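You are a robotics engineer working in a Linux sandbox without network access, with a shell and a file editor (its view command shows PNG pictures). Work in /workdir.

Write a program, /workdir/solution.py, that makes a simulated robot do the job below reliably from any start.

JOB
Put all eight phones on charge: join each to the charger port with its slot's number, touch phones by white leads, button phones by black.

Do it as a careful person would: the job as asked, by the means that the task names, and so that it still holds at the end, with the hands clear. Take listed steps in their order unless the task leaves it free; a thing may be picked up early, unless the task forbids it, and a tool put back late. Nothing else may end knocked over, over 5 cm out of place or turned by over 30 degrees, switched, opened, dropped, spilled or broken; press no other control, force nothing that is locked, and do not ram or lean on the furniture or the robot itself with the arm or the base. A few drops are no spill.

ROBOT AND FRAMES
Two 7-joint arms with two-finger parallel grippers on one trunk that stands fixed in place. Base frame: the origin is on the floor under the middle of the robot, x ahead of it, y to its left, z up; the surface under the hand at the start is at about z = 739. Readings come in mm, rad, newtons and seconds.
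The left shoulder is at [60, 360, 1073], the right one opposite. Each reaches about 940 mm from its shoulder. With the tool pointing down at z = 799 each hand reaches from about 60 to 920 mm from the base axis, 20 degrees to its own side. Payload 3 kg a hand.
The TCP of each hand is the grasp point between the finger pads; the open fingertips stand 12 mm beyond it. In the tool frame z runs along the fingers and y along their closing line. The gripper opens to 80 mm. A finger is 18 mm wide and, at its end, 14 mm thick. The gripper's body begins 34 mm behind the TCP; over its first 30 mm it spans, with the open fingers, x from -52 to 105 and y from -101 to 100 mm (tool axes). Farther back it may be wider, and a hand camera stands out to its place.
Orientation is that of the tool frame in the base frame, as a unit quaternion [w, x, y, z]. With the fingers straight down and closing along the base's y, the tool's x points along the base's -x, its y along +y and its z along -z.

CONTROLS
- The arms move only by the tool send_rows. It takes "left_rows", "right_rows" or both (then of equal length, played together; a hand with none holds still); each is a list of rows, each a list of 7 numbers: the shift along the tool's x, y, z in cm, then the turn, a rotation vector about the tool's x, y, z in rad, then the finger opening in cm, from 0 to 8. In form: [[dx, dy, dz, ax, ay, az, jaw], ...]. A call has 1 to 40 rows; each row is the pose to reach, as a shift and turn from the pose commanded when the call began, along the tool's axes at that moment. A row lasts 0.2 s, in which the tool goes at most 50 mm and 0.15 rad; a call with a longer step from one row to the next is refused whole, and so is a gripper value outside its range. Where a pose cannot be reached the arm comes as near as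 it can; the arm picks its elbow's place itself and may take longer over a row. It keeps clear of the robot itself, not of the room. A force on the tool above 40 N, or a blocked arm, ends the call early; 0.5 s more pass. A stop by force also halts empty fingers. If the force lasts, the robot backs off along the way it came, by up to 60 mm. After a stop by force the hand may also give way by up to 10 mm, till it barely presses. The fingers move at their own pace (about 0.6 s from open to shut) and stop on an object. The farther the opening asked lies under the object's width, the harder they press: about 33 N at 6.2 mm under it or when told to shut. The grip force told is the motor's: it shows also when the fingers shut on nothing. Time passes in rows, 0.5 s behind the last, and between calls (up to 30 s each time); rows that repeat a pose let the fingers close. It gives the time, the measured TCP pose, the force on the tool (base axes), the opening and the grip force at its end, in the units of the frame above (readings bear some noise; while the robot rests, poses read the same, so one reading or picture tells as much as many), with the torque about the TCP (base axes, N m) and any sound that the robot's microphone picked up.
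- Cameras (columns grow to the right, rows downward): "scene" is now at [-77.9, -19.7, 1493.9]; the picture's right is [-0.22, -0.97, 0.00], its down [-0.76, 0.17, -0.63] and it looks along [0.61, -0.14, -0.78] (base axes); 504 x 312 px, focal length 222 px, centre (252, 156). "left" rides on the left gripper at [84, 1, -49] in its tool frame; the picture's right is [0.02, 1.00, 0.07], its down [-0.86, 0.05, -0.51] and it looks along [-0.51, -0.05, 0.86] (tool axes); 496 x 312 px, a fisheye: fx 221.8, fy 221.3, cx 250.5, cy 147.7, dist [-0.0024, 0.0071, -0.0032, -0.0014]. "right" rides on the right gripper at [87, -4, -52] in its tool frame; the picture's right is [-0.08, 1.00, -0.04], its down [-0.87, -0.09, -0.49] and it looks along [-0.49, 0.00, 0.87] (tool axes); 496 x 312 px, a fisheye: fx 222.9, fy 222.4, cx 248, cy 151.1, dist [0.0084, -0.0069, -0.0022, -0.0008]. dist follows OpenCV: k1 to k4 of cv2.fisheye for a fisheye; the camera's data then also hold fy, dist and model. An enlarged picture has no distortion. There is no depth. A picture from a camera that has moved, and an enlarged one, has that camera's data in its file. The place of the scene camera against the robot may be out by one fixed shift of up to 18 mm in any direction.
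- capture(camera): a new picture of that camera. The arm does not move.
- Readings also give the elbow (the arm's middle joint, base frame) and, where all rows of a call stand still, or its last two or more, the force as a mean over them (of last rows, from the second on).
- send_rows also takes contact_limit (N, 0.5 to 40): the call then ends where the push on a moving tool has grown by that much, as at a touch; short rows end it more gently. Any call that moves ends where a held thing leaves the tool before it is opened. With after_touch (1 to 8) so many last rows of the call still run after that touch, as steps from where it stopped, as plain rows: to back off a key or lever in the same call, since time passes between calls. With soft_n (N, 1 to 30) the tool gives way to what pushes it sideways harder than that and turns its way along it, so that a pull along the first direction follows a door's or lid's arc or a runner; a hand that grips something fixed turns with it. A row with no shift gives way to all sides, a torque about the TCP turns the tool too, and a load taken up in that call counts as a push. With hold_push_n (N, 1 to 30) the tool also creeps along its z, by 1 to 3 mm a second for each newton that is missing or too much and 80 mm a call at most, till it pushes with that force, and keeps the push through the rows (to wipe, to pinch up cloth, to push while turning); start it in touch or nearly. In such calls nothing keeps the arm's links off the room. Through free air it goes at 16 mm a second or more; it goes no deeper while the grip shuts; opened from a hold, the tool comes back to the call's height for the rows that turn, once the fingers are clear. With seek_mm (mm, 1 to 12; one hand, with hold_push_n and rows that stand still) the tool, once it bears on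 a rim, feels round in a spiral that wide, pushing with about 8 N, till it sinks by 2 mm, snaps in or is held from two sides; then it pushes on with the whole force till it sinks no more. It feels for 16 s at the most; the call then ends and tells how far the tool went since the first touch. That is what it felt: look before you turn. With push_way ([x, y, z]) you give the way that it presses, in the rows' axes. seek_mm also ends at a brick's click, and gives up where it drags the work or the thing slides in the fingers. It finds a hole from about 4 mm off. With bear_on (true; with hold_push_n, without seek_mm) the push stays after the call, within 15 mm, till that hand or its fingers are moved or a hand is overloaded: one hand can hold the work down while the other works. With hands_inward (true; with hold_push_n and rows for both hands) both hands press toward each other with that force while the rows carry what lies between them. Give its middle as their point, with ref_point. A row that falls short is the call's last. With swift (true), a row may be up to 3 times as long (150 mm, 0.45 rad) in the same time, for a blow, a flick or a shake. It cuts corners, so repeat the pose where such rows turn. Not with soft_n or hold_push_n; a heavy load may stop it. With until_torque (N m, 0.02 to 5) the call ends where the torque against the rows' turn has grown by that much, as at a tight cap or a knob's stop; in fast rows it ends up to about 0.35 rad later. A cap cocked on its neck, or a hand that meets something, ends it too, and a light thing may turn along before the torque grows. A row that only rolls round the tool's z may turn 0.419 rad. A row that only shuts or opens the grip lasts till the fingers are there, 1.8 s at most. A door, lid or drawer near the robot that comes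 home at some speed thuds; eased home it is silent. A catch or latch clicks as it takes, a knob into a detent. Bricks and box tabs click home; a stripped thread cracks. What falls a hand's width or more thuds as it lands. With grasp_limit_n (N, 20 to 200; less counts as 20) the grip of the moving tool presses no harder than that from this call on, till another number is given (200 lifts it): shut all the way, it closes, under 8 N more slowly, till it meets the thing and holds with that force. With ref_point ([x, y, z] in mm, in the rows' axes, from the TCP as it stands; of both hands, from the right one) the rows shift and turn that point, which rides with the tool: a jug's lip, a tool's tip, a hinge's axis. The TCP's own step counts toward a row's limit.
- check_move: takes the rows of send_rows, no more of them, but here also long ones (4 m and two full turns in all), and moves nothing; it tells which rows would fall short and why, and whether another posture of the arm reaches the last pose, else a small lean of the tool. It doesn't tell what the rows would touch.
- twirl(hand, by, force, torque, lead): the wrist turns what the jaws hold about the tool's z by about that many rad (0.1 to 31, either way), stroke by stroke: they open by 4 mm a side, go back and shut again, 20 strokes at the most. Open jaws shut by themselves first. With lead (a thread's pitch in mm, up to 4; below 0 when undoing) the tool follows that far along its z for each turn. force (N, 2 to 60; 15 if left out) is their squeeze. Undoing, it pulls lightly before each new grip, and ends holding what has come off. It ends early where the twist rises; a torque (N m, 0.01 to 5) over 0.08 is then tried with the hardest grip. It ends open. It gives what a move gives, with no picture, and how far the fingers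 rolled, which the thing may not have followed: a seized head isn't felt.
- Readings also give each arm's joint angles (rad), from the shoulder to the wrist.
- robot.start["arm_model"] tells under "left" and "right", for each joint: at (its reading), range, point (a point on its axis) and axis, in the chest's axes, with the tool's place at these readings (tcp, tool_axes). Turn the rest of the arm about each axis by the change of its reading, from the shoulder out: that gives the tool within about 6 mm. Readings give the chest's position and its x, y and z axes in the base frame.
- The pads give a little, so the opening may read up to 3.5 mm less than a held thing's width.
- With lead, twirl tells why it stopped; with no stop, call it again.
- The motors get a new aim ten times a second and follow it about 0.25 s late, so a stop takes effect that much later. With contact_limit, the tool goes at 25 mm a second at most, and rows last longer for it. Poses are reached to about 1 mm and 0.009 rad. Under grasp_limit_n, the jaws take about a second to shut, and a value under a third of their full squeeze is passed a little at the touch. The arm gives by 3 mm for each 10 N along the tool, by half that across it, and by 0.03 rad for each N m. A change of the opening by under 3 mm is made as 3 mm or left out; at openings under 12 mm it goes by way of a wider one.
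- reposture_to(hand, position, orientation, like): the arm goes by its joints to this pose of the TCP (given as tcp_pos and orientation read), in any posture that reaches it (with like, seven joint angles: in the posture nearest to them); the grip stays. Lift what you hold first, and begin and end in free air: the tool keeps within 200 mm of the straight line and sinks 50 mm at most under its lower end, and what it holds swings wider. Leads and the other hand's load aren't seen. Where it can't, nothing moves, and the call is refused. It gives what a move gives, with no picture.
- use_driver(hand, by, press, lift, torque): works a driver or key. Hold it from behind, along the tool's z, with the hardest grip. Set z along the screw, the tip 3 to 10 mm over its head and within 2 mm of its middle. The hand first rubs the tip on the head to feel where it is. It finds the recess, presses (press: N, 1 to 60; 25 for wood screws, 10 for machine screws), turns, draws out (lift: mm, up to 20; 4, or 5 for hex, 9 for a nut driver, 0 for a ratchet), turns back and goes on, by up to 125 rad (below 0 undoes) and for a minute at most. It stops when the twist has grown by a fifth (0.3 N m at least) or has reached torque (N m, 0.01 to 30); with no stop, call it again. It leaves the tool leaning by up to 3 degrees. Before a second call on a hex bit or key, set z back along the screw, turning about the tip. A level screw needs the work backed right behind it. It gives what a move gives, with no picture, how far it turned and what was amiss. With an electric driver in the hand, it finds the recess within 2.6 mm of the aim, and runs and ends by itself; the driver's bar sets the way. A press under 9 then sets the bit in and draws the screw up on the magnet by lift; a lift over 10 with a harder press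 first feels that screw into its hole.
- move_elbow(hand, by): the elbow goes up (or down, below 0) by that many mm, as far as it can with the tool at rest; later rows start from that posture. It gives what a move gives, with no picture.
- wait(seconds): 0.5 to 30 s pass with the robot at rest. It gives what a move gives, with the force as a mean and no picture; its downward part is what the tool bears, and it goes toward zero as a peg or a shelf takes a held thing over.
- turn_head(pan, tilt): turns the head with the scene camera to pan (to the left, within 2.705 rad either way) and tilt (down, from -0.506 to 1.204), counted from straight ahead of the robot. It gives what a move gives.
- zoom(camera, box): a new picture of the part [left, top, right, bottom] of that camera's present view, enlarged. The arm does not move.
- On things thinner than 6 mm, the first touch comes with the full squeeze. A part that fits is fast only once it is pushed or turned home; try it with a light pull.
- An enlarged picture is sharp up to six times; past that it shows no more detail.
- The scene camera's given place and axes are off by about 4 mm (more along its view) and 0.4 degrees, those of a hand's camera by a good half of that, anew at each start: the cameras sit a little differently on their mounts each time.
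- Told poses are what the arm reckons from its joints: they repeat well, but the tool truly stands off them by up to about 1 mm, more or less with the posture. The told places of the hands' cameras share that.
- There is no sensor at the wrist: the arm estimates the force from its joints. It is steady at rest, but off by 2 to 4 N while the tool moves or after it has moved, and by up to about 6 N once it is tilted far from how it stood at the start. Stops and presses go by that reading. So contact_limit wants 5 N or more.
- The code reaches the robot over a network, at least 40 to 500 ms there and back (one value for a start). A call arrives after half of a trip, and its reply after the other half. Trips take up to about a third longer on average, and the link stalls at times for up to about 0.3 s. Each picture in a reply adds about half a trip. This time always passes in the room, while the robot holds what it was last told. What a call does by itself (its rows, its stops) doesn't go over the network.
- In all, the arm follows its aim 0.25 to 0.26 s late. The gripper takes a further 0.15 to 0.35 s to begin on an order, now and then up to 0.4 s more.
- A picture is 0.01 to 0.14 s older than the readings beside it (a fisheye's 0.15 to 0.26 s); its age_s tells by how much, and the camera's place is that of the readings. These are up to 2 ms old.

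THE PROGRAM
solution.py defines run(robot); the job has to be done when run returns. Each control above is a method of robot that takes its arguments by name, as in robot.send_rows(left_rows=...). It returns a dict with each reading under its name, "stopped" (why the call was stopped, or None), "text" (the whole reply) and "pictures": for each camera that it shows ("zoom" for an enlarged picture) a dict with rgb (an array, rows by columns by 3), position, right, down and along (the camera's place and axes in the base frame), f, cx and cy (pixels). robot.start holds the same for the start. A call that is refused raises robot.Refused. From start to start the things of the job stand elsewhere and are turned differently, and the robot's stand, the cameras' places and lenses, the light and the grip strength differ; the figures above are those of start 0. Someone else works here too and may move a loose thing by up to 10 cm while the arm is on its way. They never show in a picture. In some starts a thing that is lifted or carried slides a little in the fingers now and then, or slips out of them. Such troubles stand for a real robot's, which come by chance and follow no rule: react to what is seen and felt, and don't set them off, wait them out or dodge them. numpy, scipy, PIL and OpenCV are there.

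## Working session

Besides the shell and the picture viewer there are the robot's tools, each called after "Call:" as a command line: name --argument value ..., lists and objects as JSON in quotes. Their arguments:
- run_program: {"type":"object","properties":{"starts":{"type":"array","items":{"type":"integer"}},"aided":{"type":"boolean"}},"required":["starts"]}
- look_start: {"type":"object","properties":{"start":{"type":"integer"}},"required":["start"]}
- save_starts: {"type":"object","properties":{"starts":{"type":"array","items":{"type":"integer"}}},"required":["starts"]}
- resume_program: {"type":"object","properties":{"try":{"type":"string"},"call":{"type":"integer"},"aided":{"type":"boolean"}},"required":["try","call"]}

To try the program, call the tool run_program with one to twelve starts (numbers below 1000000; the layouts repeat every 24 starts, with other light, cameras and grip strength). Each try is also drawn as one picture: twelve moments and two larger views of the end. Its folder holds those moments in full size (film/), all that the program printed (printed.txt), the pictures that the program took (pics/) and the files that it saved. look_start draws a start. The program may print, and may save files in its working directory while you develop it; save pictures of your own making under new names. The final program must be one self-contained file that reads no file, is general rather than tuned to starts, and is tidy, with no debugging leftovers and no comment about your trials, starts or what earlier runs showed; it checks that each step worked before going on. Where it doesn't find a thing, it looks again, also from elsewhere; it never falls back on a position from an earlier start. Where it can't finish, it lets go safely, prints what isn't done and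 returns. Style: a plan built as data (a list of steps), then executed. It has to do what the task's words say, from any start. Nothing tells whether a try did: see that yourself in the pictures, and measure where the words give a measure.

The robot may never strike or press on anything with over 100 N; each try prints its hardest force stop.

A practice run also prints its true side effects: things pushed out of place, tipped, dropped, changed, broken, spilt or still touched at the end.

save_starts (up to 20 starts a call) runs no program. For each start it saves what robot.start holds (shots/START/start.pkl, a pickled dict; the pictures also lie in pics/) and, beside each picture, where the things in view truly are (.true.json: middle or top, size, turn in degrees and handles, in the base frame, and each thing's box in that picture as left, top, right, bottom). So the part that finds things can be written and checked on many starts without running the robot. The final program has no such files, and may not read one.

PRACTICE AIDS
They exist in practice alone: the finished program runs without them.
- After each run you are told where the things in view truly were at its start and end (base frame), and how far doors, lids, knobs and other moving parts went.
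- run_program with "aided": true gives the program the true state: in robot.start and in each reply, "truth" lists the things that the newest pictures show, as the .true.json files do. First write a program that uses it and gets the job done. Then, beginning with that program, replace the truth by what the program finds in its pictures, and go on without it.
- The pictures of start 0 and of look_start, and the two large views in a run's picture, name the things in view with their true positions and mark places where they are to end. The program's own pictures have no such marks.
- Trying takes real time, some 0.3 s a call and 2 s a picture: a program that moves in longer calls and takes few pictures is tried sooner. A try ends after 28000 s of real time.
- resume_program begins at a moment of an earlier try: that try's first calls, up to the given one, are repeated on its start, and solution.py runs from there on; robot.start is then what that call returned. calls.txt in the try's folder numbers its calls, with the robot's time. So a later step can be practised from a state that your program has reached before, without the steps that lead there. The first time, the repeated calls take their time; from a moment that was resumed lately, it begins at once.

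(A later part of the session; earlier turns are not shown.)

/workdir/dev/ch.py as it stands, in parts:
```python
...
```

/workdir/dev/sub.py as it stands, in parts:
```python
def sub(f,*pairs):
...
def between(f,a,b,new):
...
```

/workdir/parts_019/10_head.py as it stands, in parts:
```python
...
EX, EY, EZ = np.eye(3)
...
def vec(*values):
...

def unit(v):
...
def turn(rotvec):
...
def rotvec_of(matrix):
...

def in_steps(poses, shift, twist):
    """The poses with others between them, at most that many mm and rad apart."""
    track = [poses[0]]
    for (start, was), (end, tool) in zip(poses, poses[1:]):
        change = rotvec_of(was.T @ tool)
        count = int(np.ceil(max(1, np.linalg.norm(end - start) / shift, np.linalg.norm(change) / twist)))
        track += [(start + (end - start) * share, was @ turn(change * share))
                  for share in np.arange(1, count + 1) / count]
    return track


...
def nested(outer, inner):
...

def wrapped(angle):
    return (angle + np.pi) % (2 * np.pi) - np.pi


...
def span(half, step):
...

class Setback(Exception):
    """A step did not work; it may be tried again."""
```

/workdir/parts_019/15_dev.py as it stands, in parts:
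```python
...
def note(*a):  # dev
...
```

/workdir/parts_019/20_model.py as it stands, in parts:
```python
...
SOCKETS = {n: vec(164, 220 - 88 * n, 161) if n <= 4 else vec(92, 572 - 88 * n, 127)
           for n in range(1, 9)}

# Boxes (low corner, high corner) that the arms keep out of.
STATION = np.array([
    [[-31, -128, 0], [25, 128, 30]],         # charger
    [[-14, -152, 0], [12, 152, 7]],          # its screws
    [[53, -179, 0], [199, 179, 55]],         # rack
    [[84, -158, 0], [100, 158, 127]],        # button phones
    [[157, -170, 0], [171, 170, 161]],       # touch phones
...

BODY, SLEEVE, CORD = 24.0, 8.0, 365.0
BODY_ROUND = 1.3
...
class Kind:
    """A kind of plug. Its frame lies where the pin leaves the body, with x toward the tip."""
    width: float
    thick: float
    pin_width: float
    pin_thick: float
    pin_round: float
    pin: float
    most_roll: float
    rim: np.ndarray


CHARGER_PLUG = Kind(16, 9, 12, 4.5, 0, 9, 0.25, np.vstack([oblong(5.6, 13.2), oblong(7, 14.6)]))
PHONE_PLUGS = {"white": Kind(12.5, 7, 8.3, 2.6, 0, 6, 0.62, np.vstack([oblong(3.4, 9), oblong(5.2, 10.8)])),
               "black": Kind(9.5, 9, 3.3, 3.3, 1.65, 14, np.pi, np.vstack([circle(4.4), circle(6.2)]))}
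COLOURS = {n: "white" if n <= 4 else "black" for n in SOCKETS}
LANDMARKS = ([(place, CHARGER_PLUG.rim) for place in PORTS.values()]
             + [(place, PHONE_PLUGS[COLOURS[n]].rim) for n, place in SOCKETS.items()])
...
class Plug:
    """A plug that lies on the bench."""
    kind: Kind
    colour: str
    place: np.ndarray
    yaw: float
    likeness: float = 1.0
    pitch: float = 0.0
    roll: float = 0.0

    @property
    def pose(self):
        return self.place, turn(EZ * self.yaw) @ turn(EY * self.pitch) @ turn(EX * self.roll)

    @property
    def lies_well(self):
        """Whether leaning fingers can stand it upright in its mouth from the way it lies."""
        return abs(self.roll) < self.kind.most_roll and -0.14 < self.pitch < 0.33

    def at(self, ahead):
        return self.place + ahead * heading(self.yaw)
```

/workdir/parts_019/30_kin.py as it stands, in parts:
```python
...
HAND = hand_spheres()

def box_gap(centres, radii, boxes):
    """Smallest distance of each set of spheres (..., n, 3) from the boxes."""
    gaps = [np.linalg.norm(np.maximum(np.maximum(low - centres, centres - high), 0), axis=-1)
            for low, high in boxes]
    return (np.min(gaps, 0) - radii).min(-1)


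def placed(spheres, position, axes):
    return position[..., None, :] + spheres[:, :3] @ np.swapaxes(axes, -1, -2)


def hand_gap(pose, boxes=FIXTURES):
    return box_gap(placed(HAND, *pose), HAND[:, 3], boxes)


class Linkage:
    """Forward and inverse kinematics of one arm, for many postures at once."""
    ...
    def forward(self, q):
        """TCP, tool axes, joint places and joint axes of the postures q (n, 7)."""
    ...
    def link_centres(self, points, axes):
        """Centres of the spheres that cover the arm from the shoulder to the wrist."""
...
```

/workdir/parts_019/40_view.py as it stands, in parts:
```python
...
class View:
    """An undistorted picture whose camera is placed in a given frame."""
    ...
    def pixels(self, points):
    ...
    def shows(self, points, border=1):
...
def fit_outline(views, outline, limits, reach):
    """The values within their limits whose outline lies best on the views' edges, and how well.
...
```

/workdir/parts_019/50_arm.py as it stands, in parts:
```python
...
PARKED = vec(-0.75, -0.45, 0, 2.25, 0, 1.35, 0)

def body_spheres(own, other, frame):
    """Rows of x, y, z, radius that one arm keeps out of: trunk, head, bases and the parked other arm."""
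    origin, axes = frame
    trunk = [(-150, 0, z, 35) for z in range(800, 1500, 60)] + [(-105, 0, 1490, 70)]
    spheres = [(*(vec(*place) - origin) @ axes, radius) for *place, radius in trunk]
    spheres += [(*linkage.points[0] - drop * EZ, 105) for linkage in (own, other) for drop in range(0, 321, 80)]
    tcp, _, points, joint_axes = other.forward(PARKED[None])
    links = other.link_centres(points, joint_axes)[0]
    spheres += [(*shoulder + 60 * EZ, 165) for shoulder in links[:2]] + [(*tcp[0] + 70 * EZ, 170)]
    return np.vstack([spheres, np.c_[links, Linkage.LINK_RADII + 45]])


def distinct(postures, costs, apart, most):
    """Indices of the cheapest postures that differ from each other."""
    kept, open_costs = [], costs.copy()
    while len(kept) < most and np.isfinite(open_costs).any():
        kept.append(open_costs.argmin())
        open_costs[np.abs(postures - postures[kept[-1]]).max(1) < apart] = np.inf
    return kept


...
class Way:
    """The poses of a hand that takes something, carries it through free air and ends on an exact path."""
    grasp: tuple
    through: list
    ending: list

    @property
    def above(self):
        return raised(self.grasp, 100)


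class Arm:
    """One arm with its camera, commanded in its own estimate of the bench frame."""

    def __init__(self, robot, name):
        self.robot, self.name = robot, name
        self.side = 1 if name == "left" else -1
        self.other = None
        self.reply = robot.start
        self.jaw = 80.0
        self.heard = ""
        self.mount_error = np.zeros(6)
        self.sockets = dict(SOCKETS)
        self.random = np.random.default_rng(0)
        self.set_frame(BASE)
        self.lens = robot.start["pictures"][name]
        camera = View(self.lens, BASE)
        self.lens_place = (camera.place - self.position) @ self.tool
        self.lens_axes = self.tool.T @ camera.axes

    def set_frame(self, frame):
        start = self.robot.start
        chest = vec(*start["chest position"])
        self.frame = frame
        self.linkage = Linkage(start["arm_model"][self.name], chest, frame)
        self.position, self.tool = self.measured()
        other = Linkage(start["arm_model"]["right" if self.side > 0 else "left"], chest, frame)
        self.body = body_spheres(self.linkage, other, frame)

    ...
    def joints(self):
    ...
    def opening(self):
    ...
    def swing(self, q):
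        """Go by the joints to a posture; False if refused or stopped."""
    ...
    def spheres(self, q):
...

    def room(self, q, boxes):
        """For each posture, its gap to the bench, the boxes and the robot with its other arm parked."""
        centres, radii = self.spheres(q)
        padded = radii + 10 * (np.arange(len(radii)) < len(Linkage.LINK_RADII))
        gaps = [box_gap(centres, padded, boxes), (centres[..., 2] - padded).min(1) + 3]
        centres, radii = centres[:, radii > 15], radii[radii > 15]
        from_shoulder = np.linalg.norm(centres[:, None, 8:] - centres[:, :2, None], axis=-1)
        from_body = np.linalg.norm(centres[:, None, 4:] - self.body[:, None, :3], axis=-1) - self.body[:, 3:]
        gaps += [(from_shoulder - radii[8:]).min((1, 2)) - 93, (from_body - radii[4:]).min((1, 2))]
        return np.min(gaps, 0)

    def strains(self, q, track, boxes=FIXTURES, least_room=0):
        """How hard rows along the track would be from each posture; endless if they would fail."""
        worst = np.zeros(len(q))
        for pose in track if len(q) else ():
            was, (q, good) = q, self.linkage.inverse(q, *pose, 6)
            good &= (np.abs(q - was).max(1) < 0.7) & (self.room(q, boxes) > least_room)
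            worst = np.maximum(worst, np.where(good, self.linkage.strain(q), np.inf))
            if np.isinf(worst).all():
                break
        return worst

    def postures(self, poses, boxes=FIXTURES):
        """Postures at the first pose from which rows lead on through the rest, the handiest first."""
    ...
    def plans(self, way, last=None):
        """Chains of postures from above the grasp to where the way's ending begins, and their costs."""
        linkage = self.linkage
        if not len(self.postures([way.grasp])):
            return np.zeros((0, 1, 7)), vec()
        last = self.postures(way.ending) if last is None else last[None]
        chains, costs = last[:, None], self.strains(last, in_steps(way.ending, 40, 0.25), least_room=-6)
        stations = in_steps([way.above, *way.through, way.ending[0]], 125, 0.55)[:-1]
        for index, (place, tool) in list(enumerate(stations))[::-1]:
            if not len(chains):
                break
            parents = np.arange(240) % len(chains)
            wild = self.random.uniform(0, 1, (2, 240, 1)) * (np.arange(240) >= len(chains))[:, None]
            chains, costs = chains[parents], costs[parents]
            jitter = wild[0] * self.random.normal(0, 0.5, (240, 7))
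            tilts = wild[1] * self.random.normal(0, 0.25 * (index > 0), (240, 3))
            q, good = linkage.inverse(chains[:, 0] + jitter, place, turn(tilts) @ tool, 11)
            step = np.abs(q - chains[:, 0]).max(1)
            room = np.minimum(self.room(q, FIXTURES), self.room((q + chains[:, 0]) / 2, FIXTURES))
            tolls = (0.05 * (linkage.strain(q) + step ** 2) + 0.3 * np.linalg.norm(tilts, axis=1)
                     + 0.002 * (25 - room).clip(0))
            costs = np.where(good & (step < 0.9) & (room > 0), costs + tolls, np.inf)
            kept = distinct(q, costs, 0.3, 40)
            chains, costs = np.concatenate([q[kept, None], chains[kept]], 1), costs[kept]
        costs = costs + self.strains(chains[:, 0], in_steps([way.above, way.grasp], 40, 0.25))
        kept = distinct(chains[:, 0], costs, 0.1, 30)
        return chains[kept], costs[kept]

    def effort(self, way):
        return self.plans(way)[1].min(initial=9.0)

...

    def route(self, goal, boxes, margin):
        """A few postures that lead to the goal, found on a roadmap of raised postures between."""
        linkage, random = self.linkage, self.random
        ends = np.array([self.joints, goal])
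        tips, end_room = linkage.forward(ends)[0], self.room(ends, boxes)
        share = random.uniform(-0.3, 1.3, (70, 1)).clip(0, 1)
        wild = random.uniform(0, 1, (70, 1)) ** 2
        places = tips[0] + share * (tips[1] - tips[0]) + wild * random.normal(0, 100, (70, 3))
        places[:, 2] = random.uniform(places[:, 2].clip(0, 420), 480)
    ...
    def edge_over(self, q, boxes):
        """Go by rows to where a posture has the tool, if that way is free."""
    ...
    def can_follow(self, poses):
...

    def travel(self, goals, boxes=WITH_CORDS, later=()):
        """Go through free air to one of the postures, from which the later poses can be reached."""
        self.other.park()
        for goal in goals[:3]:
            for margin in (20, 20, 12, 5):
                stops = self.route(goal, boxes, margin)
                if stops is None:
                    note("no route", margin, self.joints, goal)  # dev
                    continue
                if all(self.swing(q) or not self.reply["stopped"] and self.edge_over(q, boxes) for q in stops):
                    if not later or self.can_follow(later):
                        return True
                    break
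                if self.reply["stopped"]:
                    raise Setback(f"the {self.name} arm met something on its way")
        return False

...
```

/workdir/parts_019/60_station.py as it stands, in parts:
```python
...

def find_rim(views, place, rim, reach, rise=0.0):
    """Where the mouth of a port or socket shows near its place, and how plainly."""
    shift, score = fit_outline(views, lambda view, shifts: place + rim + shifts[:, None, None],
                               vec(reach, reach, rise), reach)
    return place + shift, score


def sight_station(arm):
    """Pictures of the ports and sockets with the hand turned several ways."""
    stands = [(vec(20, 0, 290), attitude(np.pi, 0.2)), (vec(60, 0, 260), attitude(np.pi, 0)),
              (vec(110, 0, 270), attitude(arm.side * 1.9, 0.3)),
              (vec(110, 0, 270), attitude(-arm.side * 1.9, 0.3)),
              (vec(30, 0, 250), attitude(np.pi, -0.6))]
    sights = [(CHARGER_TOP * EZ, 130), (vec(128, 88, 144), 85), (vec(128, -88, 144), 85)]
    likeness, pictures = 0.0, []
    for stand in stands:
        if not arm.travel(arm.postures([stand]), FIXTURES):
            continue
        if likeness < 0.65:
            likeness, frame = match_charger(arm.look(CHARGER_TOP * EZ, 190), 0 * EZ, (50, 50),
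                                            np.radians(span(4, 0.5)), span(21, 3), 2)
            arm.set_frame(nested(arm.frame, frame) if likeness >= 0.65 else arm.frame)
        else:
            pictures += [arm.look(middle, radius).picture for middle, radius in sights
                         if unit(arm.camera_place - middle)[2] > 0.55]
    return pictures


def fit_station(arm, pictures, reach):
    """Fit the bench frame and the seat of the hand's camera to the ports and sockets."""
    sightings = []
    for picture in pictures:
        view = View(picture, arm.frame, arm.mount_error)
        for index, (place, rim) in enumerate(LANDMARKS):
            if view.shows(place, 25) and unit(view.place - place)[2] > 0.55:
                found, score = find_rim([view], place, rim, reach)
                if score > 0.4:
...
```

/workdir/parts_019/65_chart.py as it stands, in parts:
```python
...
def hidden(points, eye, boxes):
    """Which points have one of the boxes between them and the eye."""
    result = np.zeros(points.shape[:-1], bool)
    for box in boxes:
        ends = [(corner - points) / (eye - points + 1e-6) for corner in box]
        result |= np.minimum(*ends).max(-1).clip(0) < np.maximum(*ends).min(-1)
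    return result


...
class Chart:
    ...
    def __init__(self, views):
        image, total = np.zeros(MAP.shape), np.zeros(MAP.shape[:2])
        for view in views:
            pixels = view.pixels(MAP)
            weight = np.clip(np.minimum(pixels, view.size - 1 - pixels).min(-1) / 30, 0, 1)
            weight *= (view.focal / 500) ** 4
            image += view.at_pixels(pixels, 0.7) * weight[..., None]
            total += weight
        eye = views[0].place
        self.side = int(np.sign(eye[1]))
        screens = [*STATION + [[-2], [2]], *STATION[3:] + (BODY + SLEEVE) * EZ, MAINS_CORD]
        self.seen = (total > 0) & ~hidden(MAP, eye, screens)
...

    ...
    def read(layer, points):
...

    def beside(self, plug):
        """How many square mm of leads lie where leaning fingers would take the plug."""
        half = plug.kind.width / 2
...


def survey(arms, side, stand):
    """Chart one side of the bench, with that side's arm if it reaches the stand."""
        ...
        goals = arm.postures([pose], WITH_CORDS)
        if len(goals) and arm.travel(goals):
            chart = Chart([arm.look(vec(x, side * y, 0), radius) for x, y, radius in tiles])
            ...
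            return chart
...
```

```bash
cd /workdir && cat > /tmp/e1.py <<'EOF'
exec(open('/workdir/dev/sub.py').read())
sub('10_head.py','''def in_steps(''','''def plumb(tool):
    """The tool's axes, turned the shortest way till the fingers point down."""
    return turn(unit(np.cross(tool[:, 2], -EZ)) * np.arccos(np.clip(-tool[2, 2], -1, 1))) @ tool


def in_steps(''','''def wrapped(''','''def holding(pose, held):
    """The tool's pose that gives a held thing this pose."""
    tool = pose[1] @ held[1].T
    return pose[0] - tool @ held[0], tool


def wrapped(''','''class Setback''','''def box(low, high):
    """An obstacle is a row of its middle, its half sides and the radius by which it is padded."""
    return np.r_[np.add(low, high) / 2, np.subtract(high, low) / 2, 0]


def ball(middle, radius):
    return np.r_[middle, 0, 0, 0, radius]


def gap(centres, radii, obstacles):
    """Smallest distance of each set of spheres (..., n, 3) from the obstacles."""
    gaps = [np.linalg.norm((np.abs(centres - row[:3]) - row[3:6]).clip(0), axis=-1) - row[6] for row in obstacles]
    return (np.min(gaps, 0) - radii).min(-1)


class Setback''')
between('20_model.py','# Boxes (low corner','BODY, SLEEVE','''CHARGER = [box((-31, -128, 0), (25, 128, 30)), box((-14, -152, 0), (12, 152, 7))]
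RACK = box((53, -179, 0), (199, 179, 55))
PHONES = [box((84, -158, 0), (100, 158, 127)), box((157, -170, 0), (171, 170, 161))]
MAINS_CORD = box((20, -8, 0), (310, 8, 12))
FIXTURES = [*CHARGER, RACK, *PHONES,
            box((294, -2000, 0), (900, 2000, 2000)),    # wall
            box((265, -50, 180), (900, 50, 300)),       # wall outlet
            box((-200, 448, 0), (900, 2000, 25)),       # the neighbour's mat
            box((150, 500, 0), (900, 2000, 330)),       # the neighbour's board
            box((-400, -2000, 0), (900, -540, 90))]     # things on the next table
WITH_CORDS = [*FIXTURES, box((-40, -130, 0), (60, 130, 130)), box((30, -160, 0), (190, 160, 230))]

''')
sub('20_model.py','    most_roll: float\n','','0, 9, 0.25, np','0, 9, np','0, 6, 0.62, np','0, 6, np','1.65, 14, np.pi, np','1.65, 14, np')
between('20_model.py','''    @property
    def lies_well''','    def at(','')
between('30_kin.py','def box_gap','def placed','')
sub('30_kin.py','''def hand_gap(pose, boxes=FIXTURES):
    return box_gap(placed(HAND, *pose), HAND[:, 3], boxes)''','''def hand_gap(pose, obstacles):
    return gap(placed(HAND, *pose), HAND[:, 3], obstacles)''')
between('50_arm.py','def body_spheres','def distinct','''def rest_of_robot(own, other, frame):
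    """What one arm keeps out of: trunk, head, the arms' bases and the parked other arm."""
    origin, axes = frame
    trunk = [(-150, 0, z, 35) for z in range(800, 1500, 60)] + [(-105, 0, 1490, 70)]
    balls = [ball((vec(*place) - origin) @ axes, radius) for *place, radius in trunk]
    balls += [ball(linkage.points[0] - drop * EZ, 105) for linkage in (own, other) for drop in range(0, 321, 80)]
    tcp, _, points, joint_axes = other.forward(PARKED[None])
    links = other.link_centres(points, joint_axes)[0]
    balls += [ball(shoulder + 60 * EZ, 165) for shoulder in links[:2]] + [ball(tcp[0] + 70 * EZ, 170)]
    return balls + [ball(centre, radius + 45) for centre, radius in zip(links, Linkage.LINK_RADII)]


''')
between('50_arm.py','''    """The poses of a hand that takes''','class Arm','''    """A hand's poses: an exact path in to where it takes hold, then free air, then an exact path."""
    opening: list
    through: list
    ending: list


''')
s=open('/workdir/parts/50_arm.py').read().replace('boxes','obstacles'); open('/workdir/parts/50_arm.py','w').write(s)
sub('50_arm.py','body_spheres(self','rest_of_robot(self','        self.sockets = dict(SOCKETS)\n','')
between('50_arm.py','    def room(','    def strains','''    def bulk(self):
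        """The arm as it stands, as obstacles for the other one."""
        centres, radii = self.spheres(self.joints[None])
        balls = [ball(centre, radius + 8) for centre, radius in zip(centres[0], radii) if radius > 15]
        gripper = [vec(0, y, -70) for y in span(72, 48)] + [vec(0, 0, -25)]
        return balls + [ball(self.position + self.tool @ place, 40) for place in gripper]

    def room(self, q, obstacles):
        """For each posture, its gap to the bench, the obstacles and the robot with its other arm parked."""
        centres, radii = self.spheres(q)
        padded = radii + 10 * (np.arange(len(radii)) < len(Linkage.LINK_RADII))
        gaps = [gap(centres, padded, obstacles), (centres[..., 2] - padded).min(1) + 3]
        centres, radii = centres[:, radii > 15], radii[radii > 15]
        from_shoulder = np.linalg.norm(centres[:, None, 8:] - centres[:, :2, None], axis=-1)
        gaps += [(from_shoulder - radii[8:]).min((1, 2)) - 93, gap(centres[:, 4:], radii[4:], self.body)]
        return np.min(gaps, 0)

''')
sub('50_arm.py','span(72, 48)','(-72, -24, 24, 72)','self.postures([way.grasp])','self.postures(way.opening[-1:])','[way.above, *way.through','[way.opening[0], *way.through',
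 'in_steps([way.above, way.grasp], 40','in_steps(way.opening, 40','from above the grasp to where the way\'s ending begins','from where the way\'s opening begins to where its ending does')
between('50_arm.py','    def effort(','    def route','''    def onward(self, through, ending):
        """A chain of postures from here through free air to where the ending begins; empty if there is none."""
        chains, _ = self.plans(Way(ending, through[::-1], [(self.position, self.tool)]), self.joints)
        return list(chains[0][-2::-1]) if len(chains) else []

''')
between('50_arm.py','    def travel(',None,'''    def travel(self, goals, obstacles=WITH_CORDS):
        """Go through free air to one of the postures."""
        obstacles = obstacles + self.other.bulk()
        for goal in goals[:3]:
            for margin in (20, 20, 12, 5):
                stops = self.route(goal, obstacles, margin)
                if stops is None:
                    note("no route", margin, self.joints, goal)  # dev
                    continue
                if all(self.swing(q) or not self.reply["stopped"] and self.edge_over(q, obstacles) for q in stops):
                    return True
                if self.reply["stopped"]:
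                    raise Setback(f"the {self.name} arm met something on its way")
        return False

    def park(self):
        if np.abs(self.joints - PARKED).max() > 0.2 and not self.travel([PARKED] * 2):
            raise Setback(f"the {self.name} arm finds no way back")

    def set_out(self, way, chains, costs):
        """Go to the beginning of a way; returns the chain of postures that leads on from there, if any."""
        costs = costs + np.linalg.norm(chains[:, 0] - self.joints, axis=1) / 10
        for chain in chains[distinct(chains[:, 0], costs, 0.4, 3)]:
            if self.travel(chain[:1]) and self.can_follow(way.opening[1:]):
                return list(chain)
        return []


def best_plans(choices):
    """Of some arms with a way each, those that have plans, with these; an easy one ends the search."""
    found = []
    for arm, way in choices:
        chains, costs = arm.plans(way)
        note("plans", arm.name, costs[:3])  # dev
        if len(costs):
            found.append((arm, way, chains, costs))
            if costs[0] < 0.4 + 0.1 * len(found):
                break
    return sorted(found, key=lambda plan: plan[3][0])


''')
between('60_station.py','def fit_station',None,'''def fit_station(arms, pictures, reach):
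    """Fit the bench frame and the seats of the hands' cameras to the ports and sockets.

    Returns the places of the sockets and the usual miss.
    """
    first_frame, sightings = arms[-1].frame, []
    for hand, arm in enumerate(arms):
        for picture in pictures[hand]:
            view = View(picture, arm.frame, arm.mount_error)
            for index, (place, rim) in enumerate(LANDMARKS):
                if view.shows(place, 25) and unit(view.place - place)[2] > 0.55:
                    found, score = find_rim(view, place, rim, reach)
                    if score > 0.4:
                        sightings.append((hand, picture, index, view.pixels(found), view.scale(found)))
        if sum(sighting[0] == hand for sighting in sightings) < 12:
            raise Setback(f"the {arm.name} hand sees too little of the station")

    def misfit(values):
        frame = nested(first_frame, (values[:3], turn(EZ * values[3] / 300)))
        mount_errors = values[4:16].reshape(2, 6) / (1, 1, 1, 300, 300, 300)
        places = np.array([place for place, _ in LANDMARKS])
        places[8:] = places[8:] @ turn(EZ * values[16] / 300) + values[17:]
        misses = [(View(picture, frame, mount_errors[hand]).pixels(places[index]) - pixel) / scale
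                  for hand, picture, index, pixel, scale in sightings]
        doubts = values[4:] * np.r_[([0.25] * 3 + [0.5] * 3) * 2, [0.8] * 4]
        return np.r_[np.ravel(misses), doubts], frame, mount_errors, places

    best = least_squares(lambda values: misfit(values)[0], np.zeros(20), loss="soft_l1", f_scale=0.3)
    misses, frame, mount_errors, places = misfit(best.x)
    for arm, arm.mount_error in zip(arms, mount_errors):
        arm.set_frame(frame)
    note("calibrated", len(sightings), np.median(np.abs(misses)), (np.abs(misses) > 1.5).sum(), best.x, frame[0], rotvec_of(frame[1])[2])  # dev
    return dict(zip(SOCKETS, places[8:])), np.median(np.abs(misses))


def calibrate(arms):
    """Settle the bench frame with the hands' cameras; returns the places of the sockets."""
    pictures = [sight_station(arm) for arm in arms]
    fit_station(arms, pictures, 9)
    sockets, miss = fit_station(arms, pictures, 3)
    if miss > 0.7:
        raise Setback("the pictures of the station do not agree")
    return sockets


''')
sub('60_station.py','def find_rim(views,','def find_rim(view,','fit_outline(views, lambda view, shifts','fit_outline([view], lambda view, shifts','    likeness, pictures = 0.0, []\n','    likeness, pictures = 0.0, []\n    arm.other.park()\n')
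sub('65_chart.py','''    for box in boxes:
        ends = [(corner - points) / (eye - points + 1e-6) for corner in box]''','''    for row in boxes:
        ends = [(row[:3] + way * (row[3:6] + 2) - points) / (eye - points + 1e-6) for way in (-1, 1)]''',
'[*STATION + [[-2], [2]], *STATION[3:] + (BODY + SLEEVE) * EZ, MAINS_CORD]','[*CHARGER, RACK, *PHONES + ball((BODY + SLEEVE) * EZ, 0), MAINS_CORD]',
'''        if len(goals) and arm.travel(goals):''','''        if len(goals):
            arm.other.park()
        if arm.travel(goals):''')
between('65_chart.py','''
    def beside(''','def survey','\n\n')
EOF
python /tmp/e1.py; python dev/ch.py 019 4 0.62 0:493 0:1429 10:620 12:148 7:200 11:237 2:262 11:522
```

```text
(no output)
```

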